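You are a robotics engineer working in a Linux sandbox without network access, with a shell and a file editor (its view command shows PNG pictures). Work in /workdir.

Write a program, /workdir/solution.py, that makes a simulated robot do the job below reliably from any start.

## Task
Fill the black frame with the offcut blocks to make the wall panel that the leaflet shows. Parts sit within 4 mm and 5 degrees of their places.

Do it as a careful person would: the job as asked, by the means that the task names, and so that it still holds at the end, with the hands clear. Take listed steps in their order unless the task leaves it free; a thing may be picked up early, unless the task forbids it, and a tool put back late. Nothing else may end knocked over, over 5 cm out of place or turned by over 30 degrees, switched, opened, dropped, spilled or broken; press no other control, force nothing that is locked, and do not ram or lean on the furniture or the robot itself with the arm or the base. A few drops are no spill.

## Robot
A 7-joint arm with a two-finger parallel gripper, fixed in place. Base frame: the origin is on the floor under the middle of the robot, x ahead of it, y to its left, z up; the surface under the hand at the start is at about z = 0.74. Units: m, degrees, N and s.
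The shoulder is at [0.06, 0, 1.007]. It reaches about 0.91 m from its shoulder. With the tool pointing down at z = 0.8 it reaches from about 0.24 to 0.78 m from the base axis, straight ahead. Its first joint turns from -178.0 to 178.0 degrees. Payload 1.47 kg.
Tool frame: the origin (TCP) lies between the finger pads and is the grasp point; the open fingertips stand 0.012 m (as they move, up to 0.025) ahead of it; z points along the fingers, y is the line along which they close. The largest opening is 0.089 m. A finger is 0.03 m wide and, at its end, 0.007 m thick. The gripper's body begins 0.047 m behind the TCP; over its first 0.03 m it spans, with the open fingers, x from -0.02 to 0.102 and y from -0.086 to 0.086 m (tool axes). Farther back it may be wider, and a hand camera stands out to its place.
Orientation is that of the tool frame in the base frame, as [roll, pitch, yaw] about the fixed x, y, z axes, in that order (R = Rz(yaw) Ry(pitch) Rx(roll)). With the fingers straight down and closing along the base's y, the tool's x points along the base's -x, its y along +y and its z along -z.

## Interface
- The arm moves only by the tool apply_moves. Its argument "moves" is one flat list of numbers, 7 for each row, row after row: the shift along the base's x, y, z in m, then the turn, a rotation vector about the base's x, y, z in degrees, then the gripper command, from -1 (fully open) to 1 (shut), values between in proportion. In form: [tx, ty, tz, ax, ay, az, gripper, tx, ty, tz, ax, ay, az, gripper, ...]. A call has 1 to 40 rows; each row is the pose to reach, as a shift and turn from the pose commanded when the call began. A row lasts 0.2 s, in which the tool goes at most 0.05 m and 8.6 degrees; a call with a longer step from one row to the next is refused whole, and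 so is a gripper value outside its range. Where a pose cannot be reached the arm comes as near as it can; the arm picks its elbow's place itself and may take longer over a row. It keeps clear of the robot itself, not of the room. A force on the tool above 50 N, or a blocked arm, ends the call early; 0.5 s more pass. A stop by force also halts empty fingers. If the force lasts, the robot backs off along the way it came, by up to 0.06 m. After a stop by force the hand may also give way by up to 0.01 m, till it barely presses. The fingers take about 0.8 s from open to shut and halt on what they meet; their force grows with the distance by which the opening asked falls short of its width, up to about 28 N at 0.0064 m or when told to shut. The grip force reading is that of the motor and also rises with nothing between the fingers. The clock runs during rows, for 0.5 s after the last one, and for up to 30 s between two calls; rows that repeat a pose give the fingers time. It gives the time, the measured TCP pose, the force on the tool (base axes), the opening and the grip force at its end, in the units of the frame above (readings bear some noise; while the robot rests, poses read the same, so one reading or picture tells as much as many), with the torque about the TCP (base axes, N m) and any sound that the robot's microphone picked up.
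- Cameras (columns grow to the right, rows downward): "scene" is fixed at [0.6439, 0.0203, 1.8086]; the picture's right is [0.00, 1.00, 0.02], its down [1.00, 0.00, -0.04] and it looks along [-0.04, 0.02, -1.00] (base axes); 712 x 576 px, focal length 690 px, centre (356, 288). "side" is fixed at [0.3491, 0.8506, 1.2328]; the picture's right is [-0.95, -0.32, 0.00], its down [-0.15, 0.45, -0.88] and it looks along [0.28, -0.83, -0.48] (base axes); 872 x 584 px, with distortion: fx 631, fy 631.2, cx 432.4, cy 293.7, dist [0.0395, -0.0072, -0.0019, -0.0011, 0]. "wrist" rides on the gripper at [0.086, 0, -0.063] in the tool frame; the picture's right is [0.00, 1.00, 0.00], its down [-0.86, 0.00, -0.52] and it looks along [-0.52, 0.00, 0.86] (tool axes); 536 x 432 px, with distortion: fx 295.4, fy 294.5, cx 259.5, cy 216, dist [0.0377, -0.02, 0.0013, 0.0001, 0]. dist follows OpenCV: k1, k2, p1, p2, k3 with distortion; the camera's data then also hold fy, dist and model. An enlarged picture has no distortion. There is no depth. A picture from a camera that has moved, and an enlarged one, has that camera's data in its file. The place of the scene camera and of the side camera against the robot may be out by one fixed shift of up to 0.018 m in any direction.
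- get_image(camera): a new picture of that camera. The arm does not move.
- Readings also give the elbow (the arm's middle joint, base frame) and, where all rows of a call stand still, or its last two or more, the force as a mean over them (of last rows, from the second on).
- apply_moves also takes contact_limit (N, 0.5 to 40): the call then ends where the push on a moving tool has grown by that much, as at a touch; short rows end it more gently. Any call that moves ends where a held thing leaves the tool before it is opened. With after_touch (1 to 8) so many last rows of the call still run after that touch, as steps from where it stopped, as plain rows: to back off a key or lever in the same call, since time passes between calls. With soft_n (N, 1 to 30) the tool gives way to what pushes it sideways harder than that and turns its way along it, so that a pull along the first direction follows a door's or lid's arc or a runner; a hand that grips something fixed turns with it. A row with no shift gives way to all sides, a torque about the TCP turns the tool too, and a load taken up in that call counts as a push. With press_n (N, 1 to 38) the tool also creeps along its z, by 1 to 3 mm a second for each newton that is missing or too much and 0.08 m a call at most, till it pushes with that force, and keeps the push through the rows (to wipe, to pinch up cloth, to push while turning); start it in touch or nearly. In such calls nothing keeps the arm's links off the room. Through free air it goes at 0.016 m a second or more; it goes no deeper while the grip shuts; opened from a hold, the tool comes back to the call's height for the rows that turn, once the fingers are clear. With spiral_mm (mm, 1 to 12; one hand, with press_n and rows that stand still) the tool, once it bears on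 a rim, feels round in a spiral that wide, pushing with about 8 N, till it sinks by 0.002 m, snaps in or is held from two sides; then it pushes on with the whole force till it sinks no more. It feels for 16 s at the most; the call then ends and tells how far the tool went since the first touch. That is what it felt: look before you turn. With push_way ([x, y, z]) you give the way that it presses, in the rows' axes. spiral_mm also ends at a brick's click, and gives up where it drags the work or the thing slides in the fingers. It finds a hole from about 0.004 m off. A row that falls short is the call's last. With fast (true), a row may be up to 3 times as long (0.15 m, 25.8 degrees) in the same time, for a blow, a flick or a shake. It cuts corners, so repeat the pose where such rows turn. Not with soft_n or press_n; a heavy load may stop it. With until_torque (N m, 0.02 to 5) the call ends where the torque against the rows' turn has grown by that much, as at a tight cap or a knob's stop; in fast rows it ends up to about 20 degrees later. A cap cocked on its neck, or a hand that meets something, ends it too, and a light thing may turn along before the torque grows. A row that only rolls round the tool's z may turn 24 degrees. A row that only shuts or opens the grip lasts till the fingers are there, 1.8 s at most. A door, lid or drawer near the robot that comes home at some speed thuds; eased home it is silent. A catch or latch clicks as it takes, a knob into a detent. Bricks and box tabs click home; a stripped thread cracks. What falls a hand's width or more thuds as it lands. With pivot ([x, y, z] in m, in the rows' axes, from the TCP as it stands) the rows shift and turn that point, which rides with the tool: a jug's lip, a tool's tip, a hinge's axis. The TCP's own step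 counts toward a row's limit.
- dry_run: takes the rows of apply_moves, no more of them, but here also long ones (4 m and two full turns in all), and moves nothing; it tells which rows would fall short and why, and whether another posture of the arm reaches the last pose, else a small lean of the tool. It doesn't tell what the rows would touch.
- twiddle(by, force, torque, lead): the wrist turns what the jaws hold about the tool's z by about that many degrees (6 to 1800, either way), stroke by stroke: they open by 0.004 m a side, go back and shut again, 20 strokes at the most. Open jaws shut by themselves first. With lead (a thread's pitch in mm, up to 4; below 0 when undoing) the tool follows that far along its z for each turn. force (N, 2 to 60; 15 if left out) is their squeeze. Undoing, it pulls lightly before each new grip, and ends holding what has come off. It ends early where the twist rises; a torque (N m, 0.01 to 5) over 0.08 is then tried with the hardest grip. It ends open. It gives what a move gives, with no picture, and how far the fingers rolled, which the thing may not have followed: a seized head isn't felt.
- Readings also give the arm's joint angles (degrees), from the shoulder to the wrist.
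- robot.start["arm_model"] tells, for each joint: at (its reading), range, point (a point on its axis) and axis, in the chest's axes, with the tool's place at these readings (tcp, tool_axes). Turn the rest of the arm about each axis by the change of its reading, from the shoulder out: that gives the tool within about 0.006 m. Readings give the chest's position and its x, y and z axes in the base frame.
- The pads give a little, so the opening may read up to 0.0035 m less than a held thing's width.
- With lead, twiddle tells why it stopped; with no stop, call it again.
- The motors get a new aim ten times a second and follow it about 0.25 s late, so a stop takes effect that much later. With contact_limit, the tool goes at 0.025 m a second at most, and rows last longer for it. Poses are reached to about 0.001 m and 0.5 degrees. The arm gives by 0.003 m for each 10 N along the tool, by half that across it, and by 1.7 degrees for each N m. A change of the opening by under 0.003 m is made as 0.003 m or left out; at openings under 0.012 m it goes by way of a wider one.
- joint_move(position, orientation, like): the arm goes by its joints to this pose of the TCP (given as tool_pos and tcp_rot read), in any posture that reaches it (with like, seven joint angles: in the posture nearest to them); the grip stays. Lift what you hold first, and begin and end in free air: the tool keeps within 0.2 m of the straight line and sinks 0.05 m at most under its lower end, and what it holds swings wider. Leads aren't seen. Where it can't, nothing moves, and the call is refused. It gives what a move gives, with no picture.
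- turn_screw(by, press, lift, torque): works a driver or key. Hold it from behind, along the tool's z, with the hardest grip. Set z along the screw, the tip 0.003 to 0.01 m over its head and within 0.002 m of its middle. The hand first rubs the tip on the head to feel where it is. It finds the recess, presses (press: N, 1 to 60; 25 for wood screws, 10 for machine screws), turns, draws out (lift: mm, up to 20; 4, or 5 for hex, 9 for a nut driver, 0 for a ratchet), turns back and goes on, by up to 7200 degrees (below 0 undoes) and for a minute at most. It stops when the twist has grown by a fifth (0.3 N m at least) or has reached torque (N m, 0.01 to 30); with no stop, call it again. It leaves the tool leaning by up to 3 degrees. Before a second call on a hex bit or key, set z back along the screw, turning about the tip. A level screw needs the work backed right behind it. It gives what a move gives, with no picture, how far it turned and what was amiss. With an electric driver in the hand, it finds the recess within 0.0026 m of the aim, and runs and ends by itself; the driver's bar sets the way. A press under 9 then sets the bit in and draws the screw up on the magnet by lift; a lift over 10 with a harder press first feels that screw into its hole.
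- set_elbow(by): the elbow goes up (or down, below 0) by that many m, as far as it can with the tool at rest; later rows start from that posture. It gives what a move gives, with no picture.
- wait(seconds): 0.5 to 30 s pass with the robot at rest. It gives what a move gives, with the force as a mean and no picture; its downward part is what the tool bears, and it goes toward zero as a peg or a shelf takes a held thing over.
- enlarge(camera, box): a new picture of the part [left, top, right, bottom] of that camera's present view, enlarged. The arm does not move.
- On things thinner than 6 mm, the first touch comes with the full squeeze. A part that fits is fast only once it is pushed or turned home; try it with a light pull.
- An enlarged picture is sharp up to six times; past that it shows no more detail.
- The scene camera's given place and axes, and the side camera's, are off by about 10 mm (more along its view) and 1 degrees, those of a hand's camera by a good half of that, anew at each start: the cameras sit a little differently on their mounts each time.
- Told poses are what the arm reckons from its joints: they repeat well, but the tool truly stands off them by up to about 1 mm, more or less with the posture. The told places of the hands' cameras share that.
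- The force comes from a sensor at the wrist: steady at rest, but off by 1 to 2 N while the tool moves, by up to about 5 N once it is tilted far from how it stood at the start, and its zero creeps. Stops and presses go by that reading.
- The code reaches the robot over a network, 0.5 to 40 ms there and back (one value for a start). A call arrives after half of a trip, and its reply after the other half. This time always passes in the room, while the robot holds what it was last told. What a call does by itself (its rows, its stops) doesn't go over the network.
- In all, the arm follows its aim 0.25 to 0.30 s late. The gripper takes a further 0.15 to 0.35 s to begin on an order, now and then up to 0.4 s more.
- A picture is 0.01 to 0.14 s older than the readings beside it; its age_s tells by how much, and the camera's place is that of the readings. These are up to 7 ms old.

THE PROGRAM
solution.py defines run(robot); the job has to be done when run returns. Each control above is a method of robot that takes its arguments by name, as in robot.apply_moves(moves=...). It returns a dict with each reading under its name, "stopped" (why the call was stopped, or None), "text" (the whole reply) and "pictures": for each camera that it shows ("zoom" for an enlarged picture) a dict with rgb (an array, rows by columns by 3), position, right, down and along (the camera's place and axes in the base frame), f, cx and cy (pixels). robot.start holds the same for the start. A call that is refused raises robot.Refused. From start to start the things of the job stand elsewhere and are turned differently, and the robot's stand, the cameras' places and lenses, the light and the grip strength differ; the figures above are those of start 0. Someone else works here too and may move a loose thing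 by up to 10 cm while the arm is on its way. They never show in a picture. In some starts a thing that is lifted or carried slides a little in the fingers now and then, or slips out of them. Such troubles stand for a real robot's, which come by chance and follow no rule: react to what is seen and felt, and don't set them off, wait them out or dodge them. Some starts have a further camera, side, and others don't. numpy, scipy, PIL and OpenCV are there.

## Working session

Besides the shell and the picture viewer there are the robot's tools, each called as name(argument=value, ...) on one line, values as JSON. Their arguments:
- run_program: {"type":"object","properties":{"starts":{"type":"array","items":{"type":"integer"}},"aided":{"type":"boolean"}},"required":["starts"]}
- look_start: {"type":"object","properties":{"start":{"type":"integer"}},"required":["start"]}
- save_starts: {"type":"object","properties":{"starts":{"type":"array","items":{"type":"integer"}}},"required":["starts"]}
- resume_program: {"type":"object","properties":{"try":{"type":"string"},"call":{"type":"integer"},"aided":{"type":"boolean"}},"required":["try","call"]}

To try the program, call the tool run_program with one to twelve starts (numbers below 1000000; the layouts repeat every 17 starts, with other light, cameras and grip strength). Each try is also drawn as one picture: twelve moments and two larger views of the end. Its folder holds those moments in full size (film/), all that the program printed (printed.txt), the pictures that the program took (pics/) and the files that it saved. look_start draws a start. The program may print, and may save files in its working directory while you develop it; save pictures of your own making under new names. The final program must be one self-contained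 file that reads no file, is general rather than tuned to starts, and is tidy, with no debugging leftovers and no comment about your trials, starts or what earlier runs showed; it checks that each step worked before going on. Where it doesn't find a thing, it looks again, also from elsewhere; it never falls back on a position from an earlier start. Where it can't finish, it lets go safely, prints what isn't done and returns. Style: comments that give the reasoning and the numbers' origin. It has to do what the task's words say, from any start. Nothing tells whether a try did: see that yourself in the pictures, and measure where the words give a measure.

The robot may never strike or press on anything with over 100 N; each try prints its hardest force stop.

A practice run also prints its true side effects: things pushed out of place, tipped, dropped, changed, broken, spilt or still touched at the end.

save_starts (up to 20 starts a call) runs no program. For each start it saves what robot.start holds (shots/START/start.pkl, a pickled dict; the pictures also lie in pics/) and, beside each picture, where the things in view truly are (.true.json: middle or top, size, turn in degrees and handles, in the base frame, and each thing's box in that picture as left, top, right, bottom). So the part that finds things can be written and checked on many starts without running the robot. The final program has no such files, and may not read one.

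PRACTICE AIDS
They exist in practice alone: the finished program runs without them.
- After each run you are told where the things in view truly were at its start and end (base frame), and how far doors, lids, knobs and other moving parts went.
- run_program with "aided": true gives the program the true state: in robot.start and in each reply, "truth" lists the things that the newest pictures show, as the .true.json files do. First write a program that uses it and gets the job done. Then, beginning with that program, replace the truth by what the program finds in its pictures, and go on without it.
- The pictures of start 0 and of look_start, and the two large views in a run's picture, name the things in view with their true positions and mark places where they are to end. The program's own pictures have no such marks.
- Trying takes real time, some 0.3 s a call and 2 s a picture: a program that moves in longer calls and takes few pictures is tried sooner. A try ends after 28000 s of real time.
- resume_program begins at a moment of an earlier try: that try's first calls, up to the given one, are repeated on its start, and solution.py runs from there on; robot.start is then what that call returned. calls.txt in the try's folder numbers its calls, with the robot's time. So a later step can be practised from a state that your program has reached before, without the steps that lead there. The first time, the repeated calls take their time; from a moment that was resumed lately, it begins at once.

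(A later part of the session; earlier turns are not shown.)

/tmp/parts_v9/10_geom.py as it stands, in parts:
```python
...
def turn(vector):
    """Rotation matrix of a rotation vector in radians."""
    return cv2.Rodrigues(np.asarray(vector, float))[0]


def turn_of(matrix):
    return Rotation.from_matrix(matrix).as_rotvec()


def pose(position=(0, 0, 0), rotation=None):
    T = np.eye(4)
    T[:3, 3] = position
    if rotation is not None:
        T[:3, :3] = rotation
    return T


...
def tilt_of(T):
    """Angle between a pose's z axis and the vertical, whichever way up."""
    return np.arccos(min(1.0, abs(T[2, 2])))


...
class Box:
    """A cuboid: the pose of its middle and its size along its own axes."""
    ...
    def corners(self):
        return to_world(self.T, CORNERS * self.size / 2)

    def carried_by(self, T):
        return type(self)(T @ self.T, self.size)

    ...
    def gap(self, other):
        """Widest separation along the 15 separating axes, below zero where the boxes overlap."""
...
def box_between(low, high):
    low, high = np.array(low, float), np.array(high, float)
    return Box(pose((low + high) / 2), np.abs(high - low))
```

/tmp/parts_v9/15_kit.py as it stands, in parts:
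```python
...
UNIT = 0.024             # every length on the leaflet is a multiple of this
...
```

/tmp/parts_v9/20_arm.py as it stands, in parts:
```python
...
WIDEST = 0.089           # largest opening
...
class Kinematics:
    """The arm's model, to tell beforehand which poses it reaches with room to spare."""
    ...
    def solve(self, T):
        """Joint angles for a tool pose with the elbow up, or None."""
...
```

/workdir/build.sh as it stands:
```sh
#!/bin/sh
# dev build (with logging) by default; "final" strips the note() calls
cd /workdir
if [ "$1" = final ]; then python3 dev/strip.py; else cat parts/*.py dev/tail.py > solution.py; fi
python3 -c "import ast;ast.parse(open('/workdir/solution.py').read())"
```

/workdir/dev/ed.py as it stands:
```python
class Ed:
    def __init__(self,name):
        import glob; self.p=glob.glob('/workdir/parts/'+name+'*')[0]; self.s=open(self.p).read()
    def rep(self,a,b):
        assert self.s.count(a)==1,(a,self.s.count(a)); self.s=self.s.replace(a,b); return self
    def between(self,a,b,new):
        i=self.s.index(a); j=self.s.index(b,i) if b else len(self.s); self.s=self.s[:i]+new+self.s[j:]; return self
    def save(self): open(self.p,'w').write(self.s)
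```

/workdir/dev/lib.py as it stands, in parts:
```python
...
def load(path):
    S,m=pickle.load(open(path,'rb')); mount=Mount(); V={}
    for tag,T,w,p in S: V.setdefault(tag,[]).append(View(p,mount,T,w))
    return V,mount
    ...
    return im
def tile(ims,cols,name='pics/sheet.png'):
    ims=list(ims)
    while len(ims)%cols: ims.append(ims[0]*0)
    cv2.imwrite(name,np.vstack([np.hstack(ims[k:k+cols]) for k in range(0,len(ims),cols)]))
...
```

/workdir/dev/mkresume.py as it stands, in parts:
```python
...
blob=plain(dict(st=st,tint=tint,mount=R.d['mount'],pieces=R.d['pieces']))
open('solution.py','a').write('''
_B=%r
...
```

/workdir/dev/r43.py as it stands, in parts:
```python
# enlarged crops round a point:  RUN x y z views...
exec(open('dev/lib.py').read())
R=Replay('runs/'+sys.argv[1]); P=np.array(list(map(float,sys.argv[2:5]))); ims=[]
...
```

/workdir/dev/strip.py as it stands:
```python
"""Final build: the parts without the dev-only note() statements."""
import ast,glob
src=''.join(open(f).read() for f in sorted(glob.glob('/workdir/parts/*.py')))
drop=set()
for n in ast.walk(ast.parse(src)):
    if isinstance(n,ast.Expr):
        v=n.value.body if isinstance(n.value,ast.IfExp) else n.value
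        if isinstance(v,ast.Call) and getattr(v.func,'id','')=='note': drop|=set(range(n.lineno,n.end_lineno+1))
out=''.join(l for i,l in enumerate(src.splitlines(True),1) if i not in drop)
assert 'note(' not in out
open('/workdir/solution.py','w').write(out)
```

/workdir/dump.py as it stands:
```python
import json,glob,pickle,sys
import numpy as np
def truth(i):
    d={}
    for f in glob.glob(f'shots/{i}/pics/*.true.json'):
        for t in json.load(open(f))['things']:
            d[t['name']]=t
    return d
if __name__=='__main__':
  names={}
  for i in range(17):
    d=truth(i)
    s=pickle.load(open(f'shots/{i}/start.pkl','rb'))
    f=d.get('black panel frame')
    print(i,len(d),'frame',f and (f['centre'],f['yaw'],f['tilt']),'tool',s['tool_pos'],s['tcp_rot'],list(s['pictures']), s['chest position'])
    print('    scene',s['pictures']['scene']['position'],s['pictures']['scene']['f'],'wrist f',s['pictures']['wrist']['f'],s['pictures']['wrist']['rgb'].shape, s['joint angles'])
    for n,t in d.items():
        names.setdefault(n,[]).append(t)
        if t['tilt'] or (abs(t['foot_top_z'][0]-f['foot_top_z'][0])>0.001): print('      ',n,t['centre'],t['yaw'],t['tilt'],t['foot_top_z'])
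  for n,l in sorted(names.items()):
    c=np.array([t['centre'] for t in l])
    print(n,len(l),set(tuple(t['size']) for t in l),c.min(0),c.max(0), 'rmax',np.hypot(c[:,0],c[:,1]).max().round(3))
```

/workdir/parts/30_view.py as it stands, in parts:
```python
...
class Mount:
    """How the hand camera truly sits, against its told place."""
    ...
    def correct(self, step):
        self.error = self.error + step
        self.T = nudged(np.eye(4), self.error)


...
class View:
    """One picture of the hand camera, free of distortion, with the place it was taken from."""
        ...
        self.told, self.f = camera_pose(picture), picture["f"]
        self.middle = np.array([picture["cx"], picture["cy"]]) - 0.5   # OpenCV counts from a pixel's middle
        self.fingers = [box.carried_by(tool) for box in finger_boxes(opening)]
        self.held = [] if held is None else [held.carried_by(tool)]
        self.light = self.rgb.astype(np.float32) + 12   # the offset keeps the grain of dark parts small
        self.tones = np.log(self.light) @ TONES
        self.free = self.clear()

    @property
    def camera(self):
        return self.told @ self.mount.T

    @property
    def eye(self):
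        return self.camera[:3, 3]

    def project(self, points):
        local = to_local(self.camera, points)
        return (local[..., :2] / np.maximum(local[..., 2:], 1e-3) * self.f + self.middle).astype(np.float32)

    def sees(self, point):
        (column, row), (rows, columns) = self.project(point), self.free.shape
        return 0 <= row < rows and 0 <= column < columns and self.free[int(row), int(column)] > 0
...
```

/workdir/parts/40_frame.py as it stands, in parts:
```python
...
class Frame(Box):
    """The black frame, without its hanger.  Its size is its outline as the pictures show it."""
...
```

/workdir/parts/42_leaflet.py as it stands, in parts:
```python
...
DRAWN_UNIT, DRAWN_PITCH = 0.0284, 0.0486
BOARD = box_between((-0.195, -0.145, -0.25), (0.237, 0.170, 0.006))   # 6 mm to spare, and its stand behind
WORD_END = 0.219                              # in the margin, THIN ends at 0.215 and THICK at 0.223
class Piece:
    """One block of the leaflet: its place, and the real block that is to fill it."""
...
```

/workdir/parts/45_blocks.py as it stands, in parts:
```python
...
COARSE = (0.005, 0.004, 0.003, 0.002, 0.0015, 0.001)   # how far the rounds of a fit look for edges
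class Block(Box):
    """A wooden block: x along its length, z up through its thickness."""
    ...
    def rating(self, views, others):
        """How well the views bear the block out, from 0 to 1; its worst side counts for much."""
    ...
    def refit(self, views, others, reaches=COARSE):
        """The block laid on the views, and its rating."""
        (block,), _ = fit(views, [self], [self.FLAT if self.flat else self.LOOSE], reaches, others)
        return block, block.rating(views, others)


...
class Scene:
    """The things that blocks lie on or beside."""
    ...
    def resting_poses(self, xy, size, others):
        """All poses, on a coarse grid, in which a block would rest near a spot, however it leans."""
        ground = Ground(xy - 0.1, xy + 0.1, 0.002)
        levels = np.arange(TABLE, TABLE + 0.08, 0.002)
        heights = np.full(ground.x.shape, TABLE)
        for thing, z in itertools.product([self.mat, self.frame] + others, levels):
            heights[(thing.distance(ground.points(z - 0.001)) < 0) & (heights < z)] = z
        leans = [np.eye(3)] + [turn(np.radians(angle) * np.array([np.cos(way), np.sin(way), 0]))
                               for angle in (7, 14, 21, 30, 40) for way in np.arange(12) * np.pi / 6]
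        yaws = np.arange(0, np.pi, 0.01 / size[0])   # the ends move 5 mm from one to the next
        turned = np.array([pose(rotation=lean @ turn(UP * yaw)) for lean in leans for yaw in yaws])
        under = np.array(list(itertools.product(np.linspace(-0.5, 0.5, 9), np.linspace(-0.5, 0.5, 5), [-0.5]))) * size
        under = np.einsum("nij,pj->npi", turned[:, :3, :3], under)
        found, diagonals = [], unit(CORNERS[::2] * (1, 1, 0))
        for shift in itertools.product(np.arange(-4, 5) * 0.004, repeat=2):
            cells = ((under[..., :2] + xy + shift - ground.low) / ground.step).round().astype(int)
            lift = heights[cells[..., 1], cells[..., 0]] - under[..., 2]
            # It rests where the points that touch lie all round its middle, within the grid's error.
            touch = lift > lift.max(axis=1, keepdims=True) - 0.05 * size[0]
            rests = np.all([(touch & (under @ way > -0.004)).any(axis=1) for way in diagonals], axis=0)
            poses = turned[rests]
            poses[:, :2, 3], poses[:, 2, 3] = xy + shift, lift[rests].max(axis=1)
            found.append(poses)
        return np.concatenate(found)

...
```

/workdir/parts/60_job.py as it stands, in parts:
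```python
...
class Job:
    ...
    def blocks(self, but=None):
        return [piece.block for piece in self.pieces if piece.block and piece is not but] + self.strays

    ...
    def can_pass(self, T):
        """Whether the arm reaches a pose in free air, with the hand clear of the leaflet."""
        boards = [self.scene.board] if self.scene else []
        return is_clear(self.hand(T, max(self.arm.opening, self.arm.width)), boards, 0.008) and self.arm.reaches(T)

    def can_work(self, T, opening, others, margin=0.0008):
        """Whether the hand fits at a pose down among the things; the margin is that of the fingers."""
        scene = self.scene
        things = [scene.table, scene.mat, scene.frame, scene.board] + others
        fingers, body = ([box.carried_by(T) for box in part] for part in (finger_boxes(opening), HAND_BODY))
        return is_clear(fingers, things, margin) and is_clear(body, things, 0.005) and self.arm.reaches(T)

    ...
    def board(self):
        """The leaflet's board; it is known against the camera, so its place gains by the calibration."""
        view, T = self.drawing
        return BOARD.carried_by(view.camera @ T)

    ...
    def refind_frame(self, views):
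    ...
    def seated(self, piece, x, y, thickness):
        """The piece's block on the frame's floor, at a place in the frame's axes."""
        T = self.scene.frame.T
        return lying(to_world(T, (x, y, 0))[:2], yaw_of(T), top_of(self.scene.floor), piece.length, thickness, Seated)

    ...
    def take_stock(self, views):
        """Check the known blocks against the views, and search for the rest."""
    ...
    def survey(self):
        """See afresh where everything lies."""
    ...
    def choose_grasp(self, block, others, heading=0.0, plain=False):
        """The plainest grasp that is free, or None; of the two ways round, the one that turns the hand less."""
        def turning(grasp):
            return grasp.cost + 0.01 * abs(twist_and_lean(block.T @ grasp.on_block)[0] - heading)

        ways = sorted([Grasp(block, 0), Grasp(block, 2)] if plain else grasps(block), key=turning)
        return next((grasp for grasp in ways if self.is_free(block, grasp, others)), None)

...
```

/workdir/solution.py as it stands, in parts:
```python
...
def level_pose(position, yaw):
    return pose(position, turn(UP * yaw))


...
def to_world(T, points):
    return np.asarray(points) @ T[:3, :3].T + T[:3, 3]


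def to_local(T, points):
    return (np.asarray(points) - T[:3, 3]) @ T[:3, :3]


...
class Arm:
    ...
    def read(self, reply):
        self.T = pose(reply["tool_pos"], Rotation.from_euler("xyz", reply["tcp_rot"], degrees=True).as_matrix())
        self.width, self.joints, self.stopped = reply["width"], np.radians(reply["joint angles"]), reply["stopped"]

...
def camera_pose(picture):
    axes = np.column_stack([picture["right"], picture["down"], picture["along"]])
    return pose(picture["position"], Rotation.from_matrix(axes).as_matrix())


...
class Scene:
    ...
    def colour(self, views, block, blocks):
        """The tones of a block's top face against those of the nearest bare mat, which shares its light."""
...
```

```bash
cd /workdir && cat > dev/ends.py <<'EOF'
# top views of the finished panel from the last sweep:  RUN...
import sys,glob,json,re
exec(open('dev/lib.py').read())
tiles=[]
for run in sys.argv[1:]:
    n=int(run.split('start')[1]); t=[v for k,v in truth(n%17).items() if 'frame' in k][0]
    c=np.array(t['centre']); yaw=np.radians(t['yaw']); F=level_pose((*c[:2],0.780),yaw)
    best=None
    for f in sorted(glob.glob(run+'/pics/*_zoom.json'),key=lambda f:int(re.findall(r'(\d+)_zoom',f)[0]))[-14:]:
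        p=json.load(open(f)); C=camera_pose(p)
        x,y=np.meshgrid(np.arange(-.18,.18,.0009),np.arange(.14,-.15,-.0009))
        L=to_local(C,to_world(F,np.dstack([x,y,0*x]))); uv=(L[...,:2]/L[...,2:]*p['f']+(p['cx'],p['cy'])).astype(np.float32)
        s=((uv[...,0]>0)&(uv[...,0]<536)&(uv[...,1]>0)&(uv[...,1]<300)).mean()-.3*np.linalg.norm(C[:2,3]-c[:2])
        if best is None or s>best[0]: best=s,f,uv
    im=cv2.remap(cv2.imread(best[1][:-4]+'png'),best[2],None,cv2.INTER_CUBIC); im=(255*(im/255.)**.75).astype(np.uint8)
    cv2.putText(im,str(n),(5,20),0,.7,(0,255,255),2); tiles.append(im)
while len(tiles)%3: tiles.append(0*tiles[0])
cv2.imwrite('pics/sheet.png',np.vstack([np.hstack(tiles[i:i+3]) for i in range(0,len(tiles),3)]))
EOF
cp solution.py /tmp/keep.py; python3 dev/ends.py runs/026_start*; cmp solution.py /tmp/final_v9.py
```

```text
(no output)
```

View /workdir/pics/sheet.png

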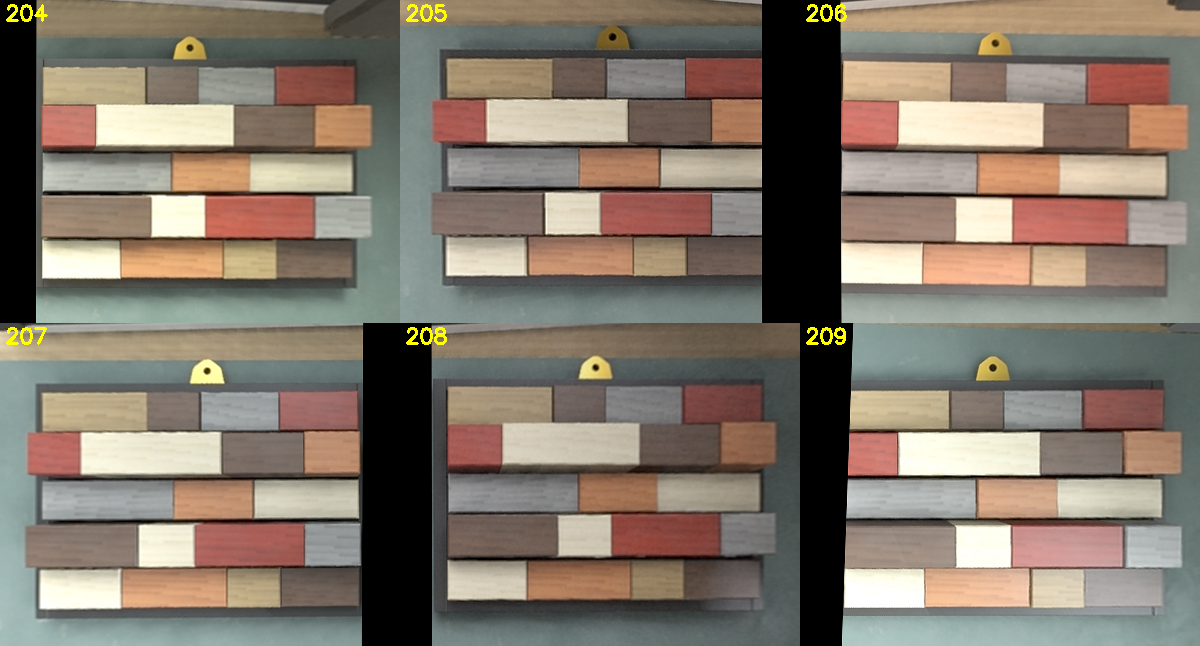

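run_program(starts=[210,211,212,213,214,215], aided=false)

```text
start 210: the program ran to its end; ended at 711 s after 412 calls; force stops 0; side effects: none; picture: runs/027_start210/film.png
truly, at the start (base frame, m): black panel frame middle [0.567, -0.041, 0.76], turned -169.0 degrees; long thin oak block middle [0.652, 0.218, 0.76], turned -90.0 degrees; short thin walnut block middle [0.638, 0.395, 0.761], turned 33.0 degrees; medium thin grey block middle [0.518, -0.352, 0.76], turned -91.0 degrees; medium thin red block middle [0.518, -0.246, 0.761], turned -89.0 degrees; short thick red block middle [0.652, -0.234, 0.767], turned -91.0 degrees; longest thick maple block middle [0.719, -0.27, 0.768], turned -91.0 degrees; medium thick walnut block middle [0.585, -0.352, 0.767], turned -91.0 degrees; short thick cherry block middle [0.803, 0.294, 0.756], turned 67.0 degrees; longest thin grey block middle [0.451, -0.352, 0.76], turned -92.0 degrees; medium thin cherry block middle [0.585, -0.246, 0.761], turned -91.0 degrees; long thin maple block middle [0.719, 0.3, 0.76], turned -92.0 degrees; long thick walnut block middle [0.652, -0.34, 0.768], turned -88.0 degrees; short thick maple block middle [0.518, 0.194, 0.767], turned -89.0 degrees; long thick red block middle [0.518, 0.3, 0.767], turned -88.0 degrees; short thick grey block middle [0.451, -0.234, 0.768], turned -88.0 degrees
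truly, at the end (base frame, m): black panel frame middle [0.57, -0.041, 0.76], turned -169.0 degrees; long thin oak block middle [0.678, -0.089, 0.769], turned -169.0 degrees; short thin walnut block middle [0.607, -0.102, 0.77], turned 11.0 degrees; medium thin grey block middle [0.548, -0.114, 0.769], turned 11.0 degrees; medium thin red block middle [0.478, -0.127, 0.77], turned 11.0 degrees; short thick red block middle [0.694, -0.044, 0.776], turned 11.0 degrees; longest thick maple block middle [0.611, -0.06, 0.777], turned 11.0 degrees; medium thick walnut block middle [0.517, -0.079, 0.776], turned 11.0 degrees; short thick cherry block middle [0.458, -0.09, 0.777], turned 11.0 degrees; longest thin grey block middle [0.651, -0.012, 0.769], turned 11.0 degrees; medium thin cherry block middle [0.557, -0.031, 0.77], turned 11.0 degrees; long thin maple block middle [0.474, -0.047, 0.769], turned -169.0 degrees; long thick walnut block middle [0.655, 0.029, 0.777], turned 11.0 degrees; short thick maple block middle [0.584, 0.016, 0.776], turned -169.0 degrees; long thick red block middle [0.513, 0.002, 0.776], turned -169.0 degrees; short thick grey block middle [0.443, -0.012, 0.777], turned 11.0 degrees

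start 211: the program ran to its end; ended at 661 s after 395 calls; force stops 0; side effects: none; picture: runs/027_start211/film.png
truly, at the start (base frame, m): black panel frame middle [0.573, 0.03, 0.76], turned -90.0 degrees; long thin oak block middle [0.602, 0.268, 0.76], turned -90.0 degrees; short thin walnut block middle [0.554, 0.375, 0.761], turned 123.0 degrees; medium thin grey block middle [0.468, -0.302, 0.76], turned -91.0 degrees; medium thin red block middle [0.468, -0.196, 0.761], turned -89.0 degrees; short thick red block middle [0.749, -0.273, 0.755], turned 54.0 degrees; longest thick maple block middle [0.669, -0.22, 0.768], turned -91.0 degrees; medium thick walnut block middle [0.535, -0.302, 0.767], turned -91.0 degrees; short thick cherry block middle [0.744, 0.338, 0.756], turned 130.0 degrees; longest thin grey block middle [0.401, -0.302, 0.76], turned -92.0 degrees; medium thin cherry block middle [0.535, -0.196, 0.761], turned -91.0 degrees; long thin maple block middle [0.669, 0.35, 0.76], turned -92.0 degrees; long thick walnut block middle [0.602, -0.29, 0.768], turned -88.0 degrees; short thick maple block middle [0.402, 0.007, 0.767], turned 115.0 degrees; long thick red block middle [0.468, 0.35, 0.767], turned -88.0 degrees; short thick grey block middle [0.399, -0.08, 0.768], turned -48.0 degrees
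truly, at the end (base frame, m): black panel frame middle [0.573, 0.031, 0.76], turned -90.0 degrees; long thin oak block middle [0.641, 0.128, 0.769], turned -90.0 degrees; short thin walnut block middle [0.64, 0.056, 0.77], turned 90.0 degrees; medium thin grey block middle [0.64, -0.004, 0.769], turned -90.0 degrees; medium thin red block middle [0.64, -0.077, 0.77], turned -90.0 degrees; short thick red block middle [0.6, 0.152, 0.776], turned 90.0 degrees; longest thick maple block middle [0.601, 0.068, 0.777], turned -90.0 degrees; medium thick walnut block middle [0.6, -0.028, 0.776], turned -90.0 degrees; short thick cherry block middle [0.6, -0.089, 0.777], turned 90.0 degrees; longest thin grey block middle [0.56, 0.116, 0.769], turned -90.0 degrees; medium thin cherry block middle [0.56, 0.02, 0.77], turned -90.0 degrees; long thin maple block middle [0.56, -0.064, 0.769], turned -90.0 degrees; long thick walnut block middle [0.521, 0.128, 0.777], turned -90.0 degrees; short thick maple block middle [0.52, 0.056, 0.776], turned 90.0 degrees; long thick red block middle [0.52, -0.016, 0.776], turned -90.0 degrees; short thick grey block middle [0.521, -0.089, 0.777], turned -90.0 degrees

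start 212: the program ran to its end; ended at 687 s after 408 calls; force stops 0; side effects: none; picture: runs/027_start212/film.png
truly, at the start (base frame, m): black panel frame middle [0.623, 0.03, 0.76], turned -90.0 degrees; long thin oak block middle [0.652, 0.268, 0.76], turned -90.0 degrees; short thin walnut block middle [0.597, 0.441, 0.761], turned -122.0 degrees; medium thin grey block middle [0.518, -0.302, 0.76], turned -91.0 degrees; medium thin red block middle [0.518, -0.196, 0.761], turned -89.0 degrees; short thick red block middle [0.652, -0.184, 0.767], turned -91.0 degrees; longest thick maple block middle [0.722, -0.317, 0.768], turned 72.0 degrees; medium thick walnut block middle [0.585, -0.302, 0.767], turned -91.0 degrees; short thick cherry block middle [0.737, 0.234, 0.768], turned 50.0 degrees; longest thin grey block middle [0.456, -0.326, 0.76], turned -89.0 degrees; medium thin cherry block middle [0.585, -0.196, 0.761], turned -91.0 degrees; long thin maple block middle [0.719, 0.35, 0.76], turned -92.0 degrees; long thick walnut block middle [0.652, -0.29, 0.768], turned -88.0 degrees; short thick maple block middle [0.518, 0.244, 0.767], turned -89.0 degrees; long thick red block middle [0.525, 0.438, 0.767], turned -87.0 degrees; short thick grey block middle [0.456, -0.054, 0.768], turned -101.0 degrees
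truly, at the end (base frame, m): black panel frame middle [0.623, 0.031, 0.76], turned -90.0 degrees; long thin oak block middle [0.69, 0.128, 0.769], turned -90.0 degrees; short thin walnut block middle [0.69, 0.056, 0.77], turned -90.0 degrees; medium thin grey block middle [0.691, -0.004, 0.769], turned -90.0 degrees; medium thin red block middle [0.691, -0.076, 0.77], turned -90.0 degrees; short thick red block middle [0.651, 0.152, 0.776], turned -90.0 degrees; longest thick maple block middle [0.65, 0.068, 0.777], turned 90.0 degrees; medium thick walnut block middle [0.651, -0.028, 0.776], turned -90.0 degrees; short thick cherry block middle [0.651, -0.089, 0.777], turned 90.0 degrees; longest thin grey block middle [0.611, 0.116, 0.769], turned -90.0 degrees; medium thin cherry block middle [0.611, 0.02, 0.77], turned -90.0 degrees; long thin maple block middle [0.61, -0.065, 0.769], turned -90.0 degrees; long thick walnut block middle [0.571, 0.128, 0.777], turned -90.0 degrees; short thick maple block middle [0.571, 0.056, 0.776], turned -90.0 degrees; long thick red block middle [0.571, -0.016, 0.776], turned -90.0 degrees; short thick grey block middle [0.571, -0.088, 0.777], turned -90.0 degrees

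start 213: the program ran to its end; ended at 731 s after 439 calls; force stops 0; side effects: none; picture: runs/027_start213/film.png
truly, at the start (base frame, m): black panel frame middle [0.623, 0.08, 0.76], turned -90.0 degrees; long thin oak block middle [0.652, 0.318, 0.76], turned -90.0 degrees; short thin walnut block middle [0.461, 0.497, 0.761], turned -171.0 degrees; medium thin grey block middle [0.518, -0.252, 0.76], turned -91.0 degrees; medium thin red block middle [0.518, -0.146, 0.761], turned -89.0 degrees; short thick red block middle [0.652, -0.134, 0.767], turned -91.0 degrees; longest thick maple block middle [0.719, -0.17, 0.768], turned -91.0 degrees; medium thick walnut block middle [0.606, -0.28, 0.767], turned -23.0 degrees; short thick cherry block middle [0.799, 0.338, 0.756], turned 44.0 degrees; longest thin grey block middle [0.431, -0.236, 0.76], turned -110.0 degrees; medium thin cherry block middle [0.585, -0.146, 0.761], turned -91.0 degrees; long thin maple block middle [0.675, 0.488, 0.76], turned 0.0 degrees; long thick walnut block middle [0.711, -0.288, 0.768], turned 153.0 degrees; short thick maple block middle [0.52, 0.28, 0.767], turned 71.0 degrees; long thick red block middle [0.555, 0.491, 0.767], turned -81.0 degrees; short thick grey block middle [0.421, 0.197, 0.768], turned -8.0 degrees
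truly, at the end (base frame, m): black panel frame middle [0.623, 0.081, 0.76], turned -90.0 degrees; long thin oak block middle [0.69, 0.178, 0.769], turned -90.0 degrees; short thin walnut block middle [0.691, 0.106, 0.77], turned 90.0 degrees; medium thin grey block middle [0.691, 0.046, 0.769], turned -90.0 degrees; medium thin red block middle [0.691, -0.026, 0.77], turned -90.0 degrees; short thick red block middle [0.651, 0.202, 0.776], turned -90.0 degrees; longest thick maple block middle [0.651, 0.118, 0.777], turned -90.0 degrees; medium thick walnut block middle [0.651, 0.022, 0.776], turned 90.0 degrees; short thick cherry block middle [0.651, -0.039, 0.777], turned 90.0 degrees; longest thin grey block middle [0.611, 0.166, 0.769], turned -90.0 degrees; medium thin cherry block middle [0.611, 0.07, 0.77], turned -90.0 degrees; long thin maple block middle [0.611, -0.014, 0.769], turned -90.0 degrees; long thick walnut block middle [0.571, 0.178, 0.777], turned -90.0 degrees; short thick maple block middle [0.571, 0.106, 0.776], turned 90.0 degrees; long thick red block middle [0.571, 0.034, 0.776], turned -90.0 degrees; short thick grey block middle [0.571, -0.038, 0.777], turned -90.0 degrees

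start 214: the program ran to its end; ended at 758 s after 438 calls; force stops 0; side effects: none; picture: runs/027_start214/film.png
truly, at the start (base frame, m): black panel frame middle [0.573, 0.08, 0.76], turned -90.0 degrees; long thin oak block middle [0.591, 0.318, 0.76], turned 127.0 degrees; short thin walnut block middle [0.504, 0.494, 0.761], turned 115.0 degrees; medium thin grey block middle [0.468, -0.252, 0.76], turned -91.0 degrees; medium thin red block middle [0.468, -0.146, 0.761], turned -89.0 degrees; short thick red block middle [0.749, -0.178, 0.755], turned 6.0 degrees; longest thick maple block middle [0.669, -0.17, 0.768], turned -91.0 degrees; medium thick walnut block middle [0.535, -0.252, 0.767], turned -91.0 degrees; short thick cherry block middle [0.769, 0.38, 0.756], turned 137.0 degrees; longest thin grey block middle [0.365, -0.168, 0.759], turned 75.0 degrees; medium thin cherry block middle [0.535, -0.146, 0.761], turned -91.0 degrees; long thin maple block middle [0.669, 0.4, 0.76], turned -92.0 degrees; long thick walnut block middle [0.602, -0.24, 0.768], turned -88.0 degrees; short thick maple block middle [0.468, 0.294, 0.767], turned -89.0 degrees; long thick red block middle [0.468, 0.4, 0.767], turned -88.0 degrees; short thick grey block middle [0.359, 0.106, 0.765], turned -154.0 degrees
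truly, at the end (base frame, m): black panel frame middle [0.573, 0.081, 0.76], turned -90.0 degrees; long thin oak block middle [0.64, 0.178, 0.769], turned 90.0 degrees; short thin walnut block middle [0.64, 0.106, 0.77], turned 90.0 degrees; medium thin grey block middle [0.64, 0.046, 0.769], turned -90.0 degrees; medium thin red block middle [0.641, -0.026, 0.77], turned -90.0 degrees; short thick red block middle [0.6, 0.202, 0.776], turned 90.0 degrees; longest thick maple block middle [0.601, 0.118, 0.777], turned -90.0 degrees; medium thick walnut block middle [0.6, 0.022, 0.776], turned -90.0 degrees; short thick cherry block middle [0.601, -0.038, 0.777], turned 90.0 degrees; longest thin grey block middle [0.56, 0.166, 0.769], turned 90.0 degrees; medium thin cherry block middle [0.561, 0.07, 0.77], turned -90.0 degrees; long thin maple block middle [0.561, -0.014, 0.769], turned -90.0 degrees; long thick walnut block middle [0.52, 0.178, 0.777], turned -90.0 degrees; short thick maple block middle [0.52, 0.106, 0.776], turned -90.0 degrees; long thick red block middle [0.521, 0.034, 0.776], turned -90.0 degrees; short thick grey block middle [0.521, -0.038, 0.777], turned -90.0 degrees

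start 215: the program ran to its end; ended at 1042 s after 522 calls; force stops 0; side effects: none; picture: runs/027_start215/film.png
truly, at the start (base frame, m): black panel frame middle [0.448, -0.007, 0.76], turned 171.0 degrees; long thin oak block middle [0.502, 0.218, 0.76], turned -90.0 degrees; short thin walnut block middle [0.435, 0.324, 0.761], turned -92.0 degrees; medium thin grey block middle [0.368, -0.352, 0.76], turned -91.0 degrees; medium thin red block middle [0.368, -0.246, 0.761], turned -89.0 degrees; short thick red block middle [0.553, -0.217, 0.767], turned 121.0 degrees; longest thick maple block middle [0.586, -0.367, 0.768], turned -68.0 degrees; medium thick walnut block middle [0.435, -0.352, 0.767], turned -91.0 degrees; short thick cherry block middle [0.667, 0.286, 0.756], turned -127.0 degrees; longest thin grey block middle [0.301, -0.352, 0.76], turned -92.0 degrees; medium thin cherry block middle [0.435, -0.246, 0.761], turned -91.0 degrees; long thin maple block middle [0.569, 0.3, 0.76], turned -92.0 degrees; long thick walnut block middle [0.502, -0.34, 0.768], turned -88.0 degrees; short thick maple block middle [0.368, 0.194, 0.767], turned -89.0 degrees; long thick red block middle [0.368, 0.3, 0.767], turned -88.0 degrees; short thick grey block middle [0.296, -0.208, 0.768], turned 95.0 degrees
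truly, at the end (base frame, m): black panel frame middle [0.45, -0.007, 0.76], turned 171.0 degrees; long thin oak block middle [0.536, -0.088, 0.769], turned 171.0 degrees; short thin walnut block middle [0.465, -0.078, 0.77], turned 171.0 degrees; medium thin grey block middle [0.406, -0.068, 0.769], turned -9.0 degrees; medium thin red block middle [0.334, -0.057, 0.77], turned -9.0 degrees; short thick red block middle [0.564, -0.052, 0.776], turned 172.0 degrees; longest thick maple block middle [0.591, -0.16, 0.774], turned -22.0 degrees; medium thick walnut block middle [0.435, -0.352, 0.767], turned -91.0 degrees; short thick cherry block middle [0.667, 0.286, 0.756], turned -127.0 degrees; longest thin grey block middle [0.536, -0.007, 0.769], turned -9.0 degrees; medium thin cherry block middle [0.441, 0.007, 0.77], turned -9.0 degrees; long thin maple block middle [0.358, 0.02, 0.769], turned 171.0 degrees; long thick walnut block middle [0.502, -0.34, 0.768], turned -88.0 degrees; short thick maple block middle [0.368, 0.194, 0.767], turned -89.0 degrees; long thick red block middle [0.368, 0.3, 0.767], turned -88.0 degrees; short thick grey block middle [0.296, -0.208, 0.768], turned 95.0 degrees
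Setback: the arm stopped on its way (stopped in row 21: the held thing left the tool; the commanded pose is now the measured one).
Setback: the arm stopped on its way (stopped in row 14: the held thing left the tool; the commanded pose is now the measured one).
Setback: the thick 120 mm block of row 2, 48 mm from the left is not to be seen.
Setback: the thick 120 mm block of row 2, 48 mm from the left is not to be seen.
Setback: the thick 120 mm block of row 2, 48 mm from the left is not to be seen.
Setback: the thick 120 mm block of row 2, 48 mm from the left is not to be seen.
Setback: the thick 120 mm block of row 2, 48 mm from the left is no longer where it was.
Setback: the thick 120 mm block of row 2, 48 mm from the left is not to be seen.
Setback: the thick 120 mm block of row 2, 48 mm from the left is not to be seen.
Not done: the thick 120 mm block of row 2, 48 mm from the left.
Not done: the thick 72 mm block of row 2, 168 mm from the left.
Not done: the thick 48 mm block of row 2, 240 mm from the left.
Not done: the thick 96 mm block of row 4, 0 mm from the left.
Not done: the thick 48 mm block of row 4, 96 mm from the left.
Not done: the thick 96 mm block of row 4, 144 mm from the left.
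Not done: the thick 48 mm block of row 4, 240 mm from the left.
```

```bash
cd /workdir; ls runs/027_start215/pics | grep json | sed 's/_zoom.json//' | sort -n | tail -32 | tr '\n' ' '; cat > /tmp/v.py <<'EOF'
import sys,glob,json,re
exec(open('dev/lib.py').read())
run='runs/027_start215'; c=np.array([.591,-.16,.774]); ims=[]
fs=sorted(glob.glob(run+'/pics/*_zoom.json'),key=lambda f:int(re.findall(r'(\d+)_zoom',f)[0]))[-42:]
for f in fs:
    p=json.load(open(f)); C=camera_pose(p); L=to_local(C,c); u=L[:2]/L[2]*p['f']+(p['cx'],p['cy'])
    if L[2]>0 and 30<u[0]<506 and 20<u[1]<330:
        M=np.float32([[1.5,0,150-1.5*u[0]],[0,1.5,130-1.5*u[1]]]); im=cv2.warpAffine(cv2.imread(f[:-4]+'png'),M,(300,260),flags=cv2.INTER_CUBIC)
        cv2.putText(im,re.findall(r'(\d+)_zoom',f)[0],(5,20),0,.6,(0,255,255),2); ims.append(im)
ims=ims[:12]
while len(ims)%4: ims.append(0*ims[0])
cv2.imwrite('pics/sheet.png',np.vstack([np.hstack(ims[i:i+4]) for i in range(0,len(ims),4)]))
EOF
python3 /tmp/v.py
```

```text
496 498 500 503 509 511 513 515 517 519 521 523 525 527 529 531 533 535 542 544 546 548 550 552 554 556 558 560 562 564 566 568 
```

View /workdir/pics/sheet.png

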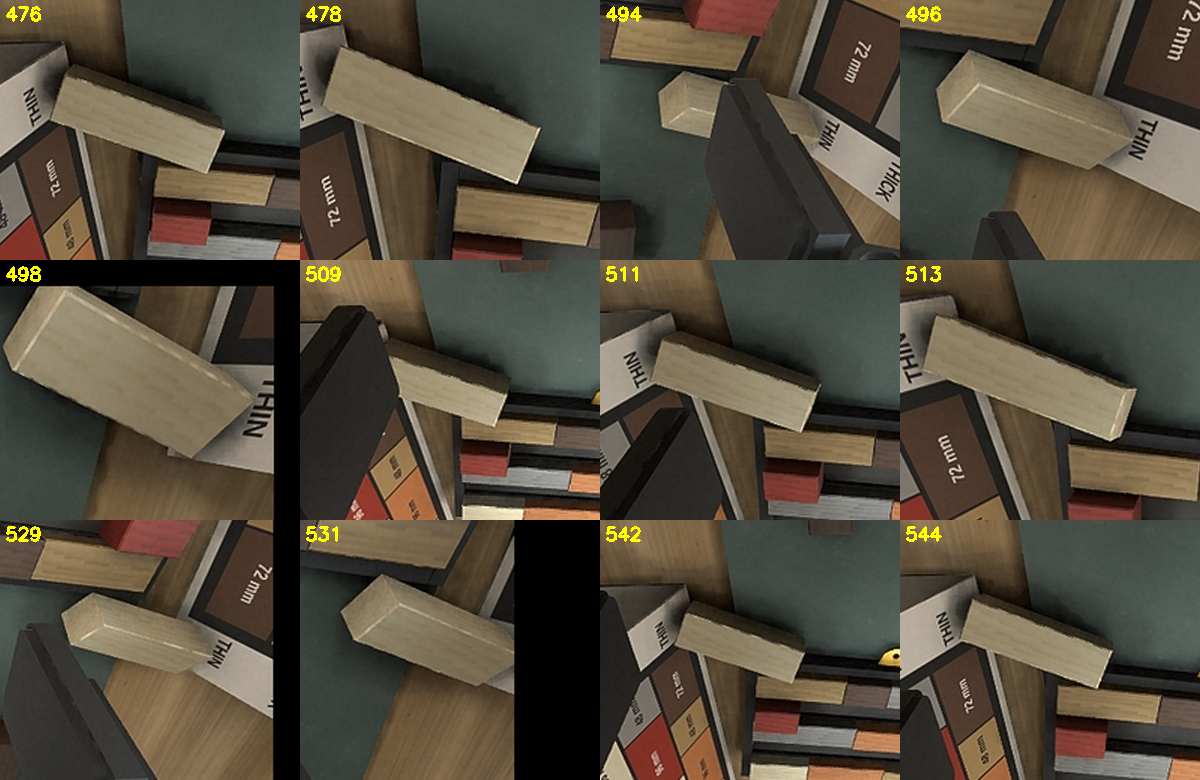

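```bash
cd /workdir && sed -n 1,31p dev/lib.py && cat > dev/fin.py <<'EOF'
# replay of a run of the final build from its pics/
import sys,glob,json,re,os,types
exec(open('dev/r9.py').read().split("if __name__")[0])
np.set_printoptions(precision=3,suppress=True,linewidth=170)
def load(f):
    p=json.load(open(f)); p['rgb']=cv2.imread(f[:-4]+'png')[:,:,::-1].copy(); return p
class Fin:
    def __init__(self,run):
        self.run='runs/'+run; fs=sorted(glob.glob(self.run+'/pics/*_zoom.json'),key=lambda f:int(re.findall(r'(\d+)_zoom',f)[0]))
        self.fs=fs; self.no=[int(re.findall(r'(\d+)_zoom',f)[0]) for f in fs]; self.mount=Mount()
        s=pickle.load(open('shots/0/start.pkl','rb')); self.start=s
        T=pose(s["tool_pos"],Rotation.from_euler("xyz",s["tcp_rot"],degrees=True).as_matrix()); self.on_tool=np.linalg.inv(T)@camera_pose(s['pictures']['wrist'])
    def view(self,i,opening=WIDEST):
        p=load(self.fs[i]); return View(p,self.mount,camera_pose(p)@np.linalg.inv(self.on_tool),opening)
    def sweeps(self):
        z=[json.load(open(f))['position'][2] for f in self.fs]; out=[]; i=6
        while i+14<=len(z):
            if np.ptp(z[i:i+14])<.01 and z[i]>.95: out.append(i); i+=14
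            else: i+=1
        return out
    def first(self):
        j=Job.__new__(Job); it=iter(range(len(self.fs))); nx=lambda *a,**k:self.view(next(it))
        j.arm=types.SimpleNamespace(unwind=lambda T:0,set_opening=lambda o:0,joints=np.zeros(7),opening=WIDEST,width=WIDEST,kin=Kinematics(self.start))
        j.arm.reaches=lambda T:j.arm.kin.solve(T) is not None
        j.camera=types.SimpleNamespace(take=nx,mount=self.mount,aimed=lambda *a:0); j.look_from=nx
        j.scene=j.drawing=j.held=j.grasp=None; j.pieces=[]; j.strays=[]; j.off_centre=[]; j.round=0; j.views=[]; j.tint=np.zeros(3); j.calibrated=j.all_matched=False
        c=self.run+'/first.pkl'
        if os.path.exists(c):
            d=pickle.load(open(c,'rb')); self.mount.correct(d['mount']); j.tint=d['tint']; j.calibrated=j.all_matched=True
            j.pieces=[Piece(*p) for p in d['pieces']]; j.scene=Scene(Box(*d['mat']),Frame(*d['frame']),BOARD.carried_by(d['drawing'])); j.drawn=d['drawing']
            for p,b in zip(j.pieces,d['blocks']): p.block=b and Block(*b)
        else:
            j.survey(); v,T=j.drawing; j.drawn=v.camera@T
            pickle.dump(dict(mount=self.mount.error,tint=j.tint,pieces=[(p.row,p.first,round(p.length/UNIT),p.thin,p.colour) for p in j.pieces],mat=(j.scene.mat.T,j.scene.mat.size),frame=(j.scene.frame.T,j.scene.frame.size),drawing=j.drawn,blocks=[p.block and (p.block.T,p.block.size) for p in j.pieces]),open(c,'wb'))
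        j.round=1
        return j
EOF
cat > dev/r50.py <<'EOF'
exec(open('dev/fin.py').read())
def note(t,*a):
    if t=="spot" and a[2]>.3: print("    spot",*a[:2],"%.2f"%a[2])
F=Fin('027_start215'); j=F.first(); S=F.sweeps(); print([F.no[i] for i in S])
print('drawing',j.drawn[:3,3],j.drawn[:3,2],'mat',j.scene.mat.centre,j.scene.mat.size)
P=j.pieces[5]
for p in j.pieces:
    if p.thin or p is j.pieces[4]: p.block=j.seated(p,p.x,p.y,p.size[2]); p.was_laid=True
P.block=None
for i in S[-3:]:
    V=[F.view(k) for k in range(i,i+14)]; j.refind_frame(V); o=j.blocks()
    for tilt in (0,8,-8):
        g=Block(level_pose((.591,-.16,.774),np.radians(-22))@pose(rotation=turn((0,np.radians(tilt)+.003,0))),P.size)
        b,r=g.refit(V,o,(.008,)+COARSE)
        print(F.no[i],b.centre,np.degrees(turn_of(b.T[:3,:3])),'r %.2f'%r,'gaps',np.array([b.gap(t) for t in (j.scene.table,j.scene.mat,j.scene.floor,j.scene.frame,j.scene.board)])*1e3)
    print('corners in drawing axes',(to_local(j.drawn,b.corners())*1e3).round()[4:].tolist())
EOF
python3 dev/r50.py
```

```text
import glob,pickle,time,sys,re,json
sys.path.insert(0,'/workdir')
for _f in sorted(glob.glob('/workdir/parts/*.py')): exec(compile(open(_f).read(),_f,'exec'))
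from dump import truth
np.set_printoptions(precision=3,suppress=True,linewidth=170)
def load(path):
    S,m=pickle.load(open(path,'rb')); mount=Mount(); V={}
    for tag,T,w,p in S: V.setdefault(tag,[]).append(View(p,mount,T,w))
    return V,mount
def datasets(): return [(int(re.search(r'start(\d+)',p).group(1)),p) for p in sorted(glob.glob('/workdir/runs/00[89]_start*/shots.pkl'))]
def draw(view,boxes,scale=1,col=(0,255,0)):
    im=cv2.resize(view.rgb[:,:,::-1].copy(),None,fx=scale,fy=scale,interpolation=cv2.INTER_CUBIC)
    for b in boxes:
        p,w,k=box_edges(b,view.eye,0.0015,0.003)
        for u,kk in zip(view.project(p),k):
            if kk==1 and abs(u).max()<5000: cv2.circle(im,tuple(((u+.5)*scale).astype(int)),0,col,-1)
    return im
def tile(ims,cols,name='pics/sheet.png'):
    ims=list(ims)
    while len(ims)%cols: ims.append(ims[0]*0)
    cv2.imwrite(name,np.vstack([np.hstack(ims[k:k+cols]) for k in range(0,len(ims),cols)]))
def note(*a): pass
class Replay:
    def __init__(self,path):
        self.d=d=pickle.load(open(path+'/views.pkl','rb')); self.mount=Mount(); self.mount.correct(d['mount']); self.n=len(d['views'])
        self.pieces=[Piece(*p[:4],p[4]*(0.85 if int(path.split('/')[-1][:3])<18 else 1)) for p in d['pieces']]
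    def view(self,i):
        s=self.d['views'][i]; T=s['told']; st=s['state']
        p=dict(rgb=cv2.imdecode(s['png'],1),position=T[:3,3],right=T[:3,0],down=T[:3,1],along=T[:3,2],f=s['f'],cx=s['middle'][0]+.5,cy=s['middle'][1]+.5)
        return View(p,self.mount,s['tool'],s['width'],Block(*st['held']) if st and st['held'] else None)
    def views(self,a,b): return [self.view(i) for i in range(a,b)]
    spot 1 [ 0.302 -0.35 ] 0.53
    spot 2 [ 0.586 -0.368] 0.61
    spot 3 [ 0.306 -0.334] 0.53
    spot 4 [ 0.3   -0.384] 0.32
    spot 6 [ 0.304 -0.312] 0.34
    spot 7 [ 0.296 -0.404] 0.30
    spot 9 [ 0.326 -0.332] 0.52
    spot 16 [ 0.55  -0.412] 0.31
    spot 18 [ 0.306 -0.366] 0.53
    spot 21 [0.436 0.21 ] 0.31
    spot 23 [ 0.37 -0.34] 0.30
    spot 26 [ 0.434 -0.234] 0.32
[20, 232, 280, 336, 370, 404, 440, 473, 509, 542]
drawing [0.71  0.024 0.863] [-0.865 -0.007  0.501] mat [ 0.434 -0.018  0.746] [0.852 0.324 0.012]
473 [ 0.59  -0.16   0.774] [ 18.815   0.935 -22.763] r 0.82 gaps [ 8.463  0.232  6.288 -0.23  -7.522]
473 [ 0.59  -0.16   0.774] [ 18.814   0.947 -22.762] r 0.82 gaps [ 8.455  0.233  6.296 -0.22  -7.524]
473 [ 0.59  -0.16   0.774] [ 18.812   0.924 -22.765] r 0.82 gaps [ 8.476  0.236  6.282 -0.238 -7.518]
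corners in drawing axes [[216.0, -136.0, 5.0], [226.0, -111.0, 22.0], [185.0, -119.0, -2.0], [195.0, -94.0, 15.0]]
509 [ 0.59  -0.16   0.774] [ 18.842   0.762 -22.887] r 0.78 gaps [ 8.724  0.383  6.219 -0.3   -7.452]
509 [ 0.59  -0.16   0.774] [ 18.847   0.776 -22.885] r 0.78 gaps [ 8.707  0.377  6.232 -0.286 -7.457]
509 [ 0.59  -0.16   0.774] [ 18.831   0.742 -22.894] r 0.78 gaps [ 8.754  0.396  6.203 -0.315 -7.441]
corners in drawing axes [[216.0, -136.0, 5.0], [226.0, -111.0, 22.0], [185.0, -119.0, -1.0], [195.0, -94.0, 15.0]]
542 [ 0.59  -0.16   0.774] [ 19.574   0.67  -22.824] r 0.84 gaps [ 8.551  0.267  6.405 -0.079 -7.525]
542 [ 0.59  -0.16   0.774] [ 19.563   0.689 -22.827] r 0.84 gaps [ 8.541  0.269  6.423 -0.062 -7.528]
542 [ 0.59  -0.16   0.774] [ 19.571   0.644 -22.827] r 0.84 gaps [ 8.579  0.275  6.381 -0.103 -7.516]
corners in drawing axes [[216.0, -136.0, 5.0], [227.0, -111.0, 21.0], [185.0, -119.0, -2.0], [196.0, -94.0, 15.0]]
```

```bash
cd /workdir && grep -n "board\|BOARD" parts/*.py | cut -c1-190; cat > /tmp/e.py <<'EOF'
exec(open('dev/ed.py').read())
Ed('42_leaflet').rep("BOARD = box_between((-0.195, -0.145, -0.25), (0.237, 0.170, 0.006))   # 6 mm to spare, and its stand behind",
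 "BOARD = box_between((-0.189, -0.139, -0.25), (0.231, 0.164, 0))   # with the room that its stand takes behind").save()
e=Ed('45_blocks')
e.rep('''    @property
    def area(self):''','''    @property
    def shunned(self):
        """The board with 6 mm to spare, for the hand to keep out of; it is measured in one view only."""
        return Box(self.board.T, self.board.size + 0.012)

    @property
    def area(self):''')
e.rep("itertools.product([self.mat, self.frame] + others, levels)","itertools.product([self.mat, self.frame, self.board] + others, levels)")
e.save()
e=Ed('60_job')
e.rep("boards = [self.scene.board] if self.scene else []","boards = [self.scene.shunned] if self.scene else []")
e.rep("things = [scene.table, scene.mat, scene.frame, scene.board] + others","things = [scene.table, scene.mat, scene.frame, scene.shunned] + others")
e.save()
EOF
python3 /tmp/e.py; cat > dev/r51.py <<'EOF'
exec(open('dev/fin.py').read())
def note(t,*a):
    if t=="spot" and a[2]>.3: print("    spot",*a[:2],"%.2f"%a[2])
F=Fin('027_start215'); j=F.first(); S=F.sweeps()
P=j.pieces[5]
for p in j.pieces:
    if p.thin or p is j.pieces[4]: p.block=j.seated(p,p.x,p.y,p.size[2]); p.was_laid=True
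for i in S[3:]:
    P.block=None; V=[F.view(k) for k in range(i,i+14)]; j.refind_frame(V); t=time.time(); j.take_stock(V); b=P.block
    print(F.no[i],'%.0fs'%(time.time()-t),b and (type(b).__name__,b.centre,np.degrees(turn_of(b.T[:3,:3])),'%.2f'%b.rating(V,j.blocks(but=P))),flush=True)
    if b:
        g=j.choose_grasp(b,j.blocks(but=P)); print('   grasp',g and (round(g.cost,2),g.on_block[:3,3],np.degrees(tilt_of(b.T@g.on_block)).round()))
EOF
python3 dev/r51.py
```

```text
parts/42_leaflet.py:8:BOARD = box_between((-0.195, -0.145, -0.25), (0.237, 0.170, 0.006))   # 6 mm to spare, and its stand behind
parts/42_leaflet.py:52:    """The pose of the drawing, upright and on a board that stands on the table, or None."""
parts/45_blocks.py:151:    def __init__(self, mat, frame, board):
parts/45_blocks.py:153:        self.mat, self.frame, self.board = mat, frame, board
parts/45_blocks.py:168:        least = min(block.gap(thing) for thing in [self.table, self.mat, self.floor, self.board] + others)
parts/45_blocks.py:268:                empty = is_clear([core], others + [self.board, self.floor], -0.003)
parts/60_job.py:34:        boards = [self.scene.board] if self.scene else []
parts/60_job.py:35:        return is_clear(self.hand(T, max(self.arm.opening, self.arm.width)), boards, 0.008) and self.arm.reaches(T)
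parts/60_job.py:40:        things = [scene.table, scene.mat, scene.frame, scene.board] + others
parts/60_job.py:107:        self.scene = Scene(mat, frame, self.board())
parts/60_job.py:109:    def board(self):
parts/60_job.py:110:        """The leaflet's board; it is known against the camera, so its place gains by the calibration."""
parts/60_job.py:112:        return BOARD.carried_by(view.camera @ T)
parts/60_job.py:161:            if block.gap(scene.mat) < 0.001 and is_clear([block], blocks + [frame, scene.board], 0):
parts/60_job.py:171:        scene.mat, scene.board, self.calibrated = find_mat(views[:-4], frame), self.board(), True
parts/60_job.py:183:        frame = search_frame(views, old.centre - 0.33, old.centre + 0.33, loose + [self.scene.board])
    spot 1 [ 0.59 -0.16] 0.81
336 20s ('Block', array([ 0.591, -0.16 ,  0.774]), array([  1.08 , -26.266, 155.066]), '0.85')
   grasp (np.float64(0.17), array([ 0.004, -0.   ,  0.022]), np.float64(19.0))
    spot 1 [ 0.59 -0.16] 0.79
370 20s ('Block', array([ 0.59 , -0.16 ,  0.774]), array([  1.306, -26.131, 155.131]), '0.83')
   grasp (np.float64(0.17), array([ 0.004, -0.   ,  0.022]), np.float64(19.0))
    spot 1 [ 0.59  -0.162] 0.73
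404 20s ('Block', array([ 0.59 , -0.16 ,  0.774]), array([  1.005, -26.396, 155.019]), '0.77')
   grasp (np.float64(0.17), array([ 0.004, -0.   ,  0.022]), np.float64(19.0))
    spot 1 [ 0.59  -0.162] 0.79
440 20s ('Block', array([ 0.591, -0.16 ,  0.774]), array([  0.676, -27.11 , 154.91 ]), '0.83')
   grasp (np.float64(0.17), array([ 0.004, -0.   ,  0.022]), np.float64(20.0))
    spot 1 [ 0.59 -0.16] 0.78
473 20s ('Block', array([ 0.59 , -0.16 ,  0.774]), array([  1.284, -26.09 , 155.155]), '0.82')
   grasp (np.float64(0.17), array([ 0.004, -0.   ,  0.022]), np.float64(19.0))
    spot 1 [ 0.59  -0.162] 0.74
509 21s ('Block', array([ 0.59 , -0.16 ,  0.774]), array([  1.044, -26.177, 155.016]), '0.78')
   grasp (np.float64(0.17), array([ 0.004, -0.   ,  0.022]), np.float64(19.0))
    spot 1 [ 0.59  -0.162] 0.81
542 22s ('Block', array([ 0.59 , -0.16 ,  0.774]), array([  1.14 , -26.342, 155.046]), '0.85')
   grasp (np.float64(0.17), array([ 0.004, -0.   ,  0.022]), np.float64(19.0))
```

```bash
cd /workdir; sed -n 326,337p runs/027_start215/calls.txt; ./build.sh; cat > /tmp/m.py <<'EOF'
exec(open('dev/fin.py').read())
F=Fin('027_start215'); j=F.first(); V=[F.view(k) for k in range(F.sweeps()[3],F.sweeps()[3]+14)]; j.refind_frame(V)
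for p in j.pieces:
    if p.thin or p is j.pieces[4]: p.block=j.seated(p,p.x,p.y,p.size[2])
j.pieces[5].block=None
src=open('dev/mkresume.py').read()
L=lambda b:b and [b.T.tolist(),b.size.tolist()]
blob=dict(st=dict(mat=L(j.scene.mat),frame=L(j.scene.frame),board=j.scene.board.T.tolist(),blocks=[L(p.block) for p in j.pieces]),tint=j.tint.tolist(),mount=F.mount.error.tolist(),pieces=[[p.row,p.first,round(p.length/UNIT),bool(p.thin),p.colour.tolist()] for p in j.pieces])
exec(src[src.index("open('solution.py','a')"):])
EOF
python3 /tmp/m.py; tail -c 600 solution.py | head -3 | cut -c1-100
```

```text
326 600.5 s apply_moves
327 601.7 s apply_moves
328 607.7 s apply_moves
329 607.8 s enlarge
330 609.8 s apply_moves
331 609.8 s enlarge
332 611.8 s apply_moves
333 611.8 s enlarge
334 613.8 s apply_moves
335 613.9 s enlarge
336 615.9 s apply_moves
337 615.9 s enlarge
]}
def _init3(self, robot):
    _init2(self, robot); st=_B["st"]; A=np.array
```

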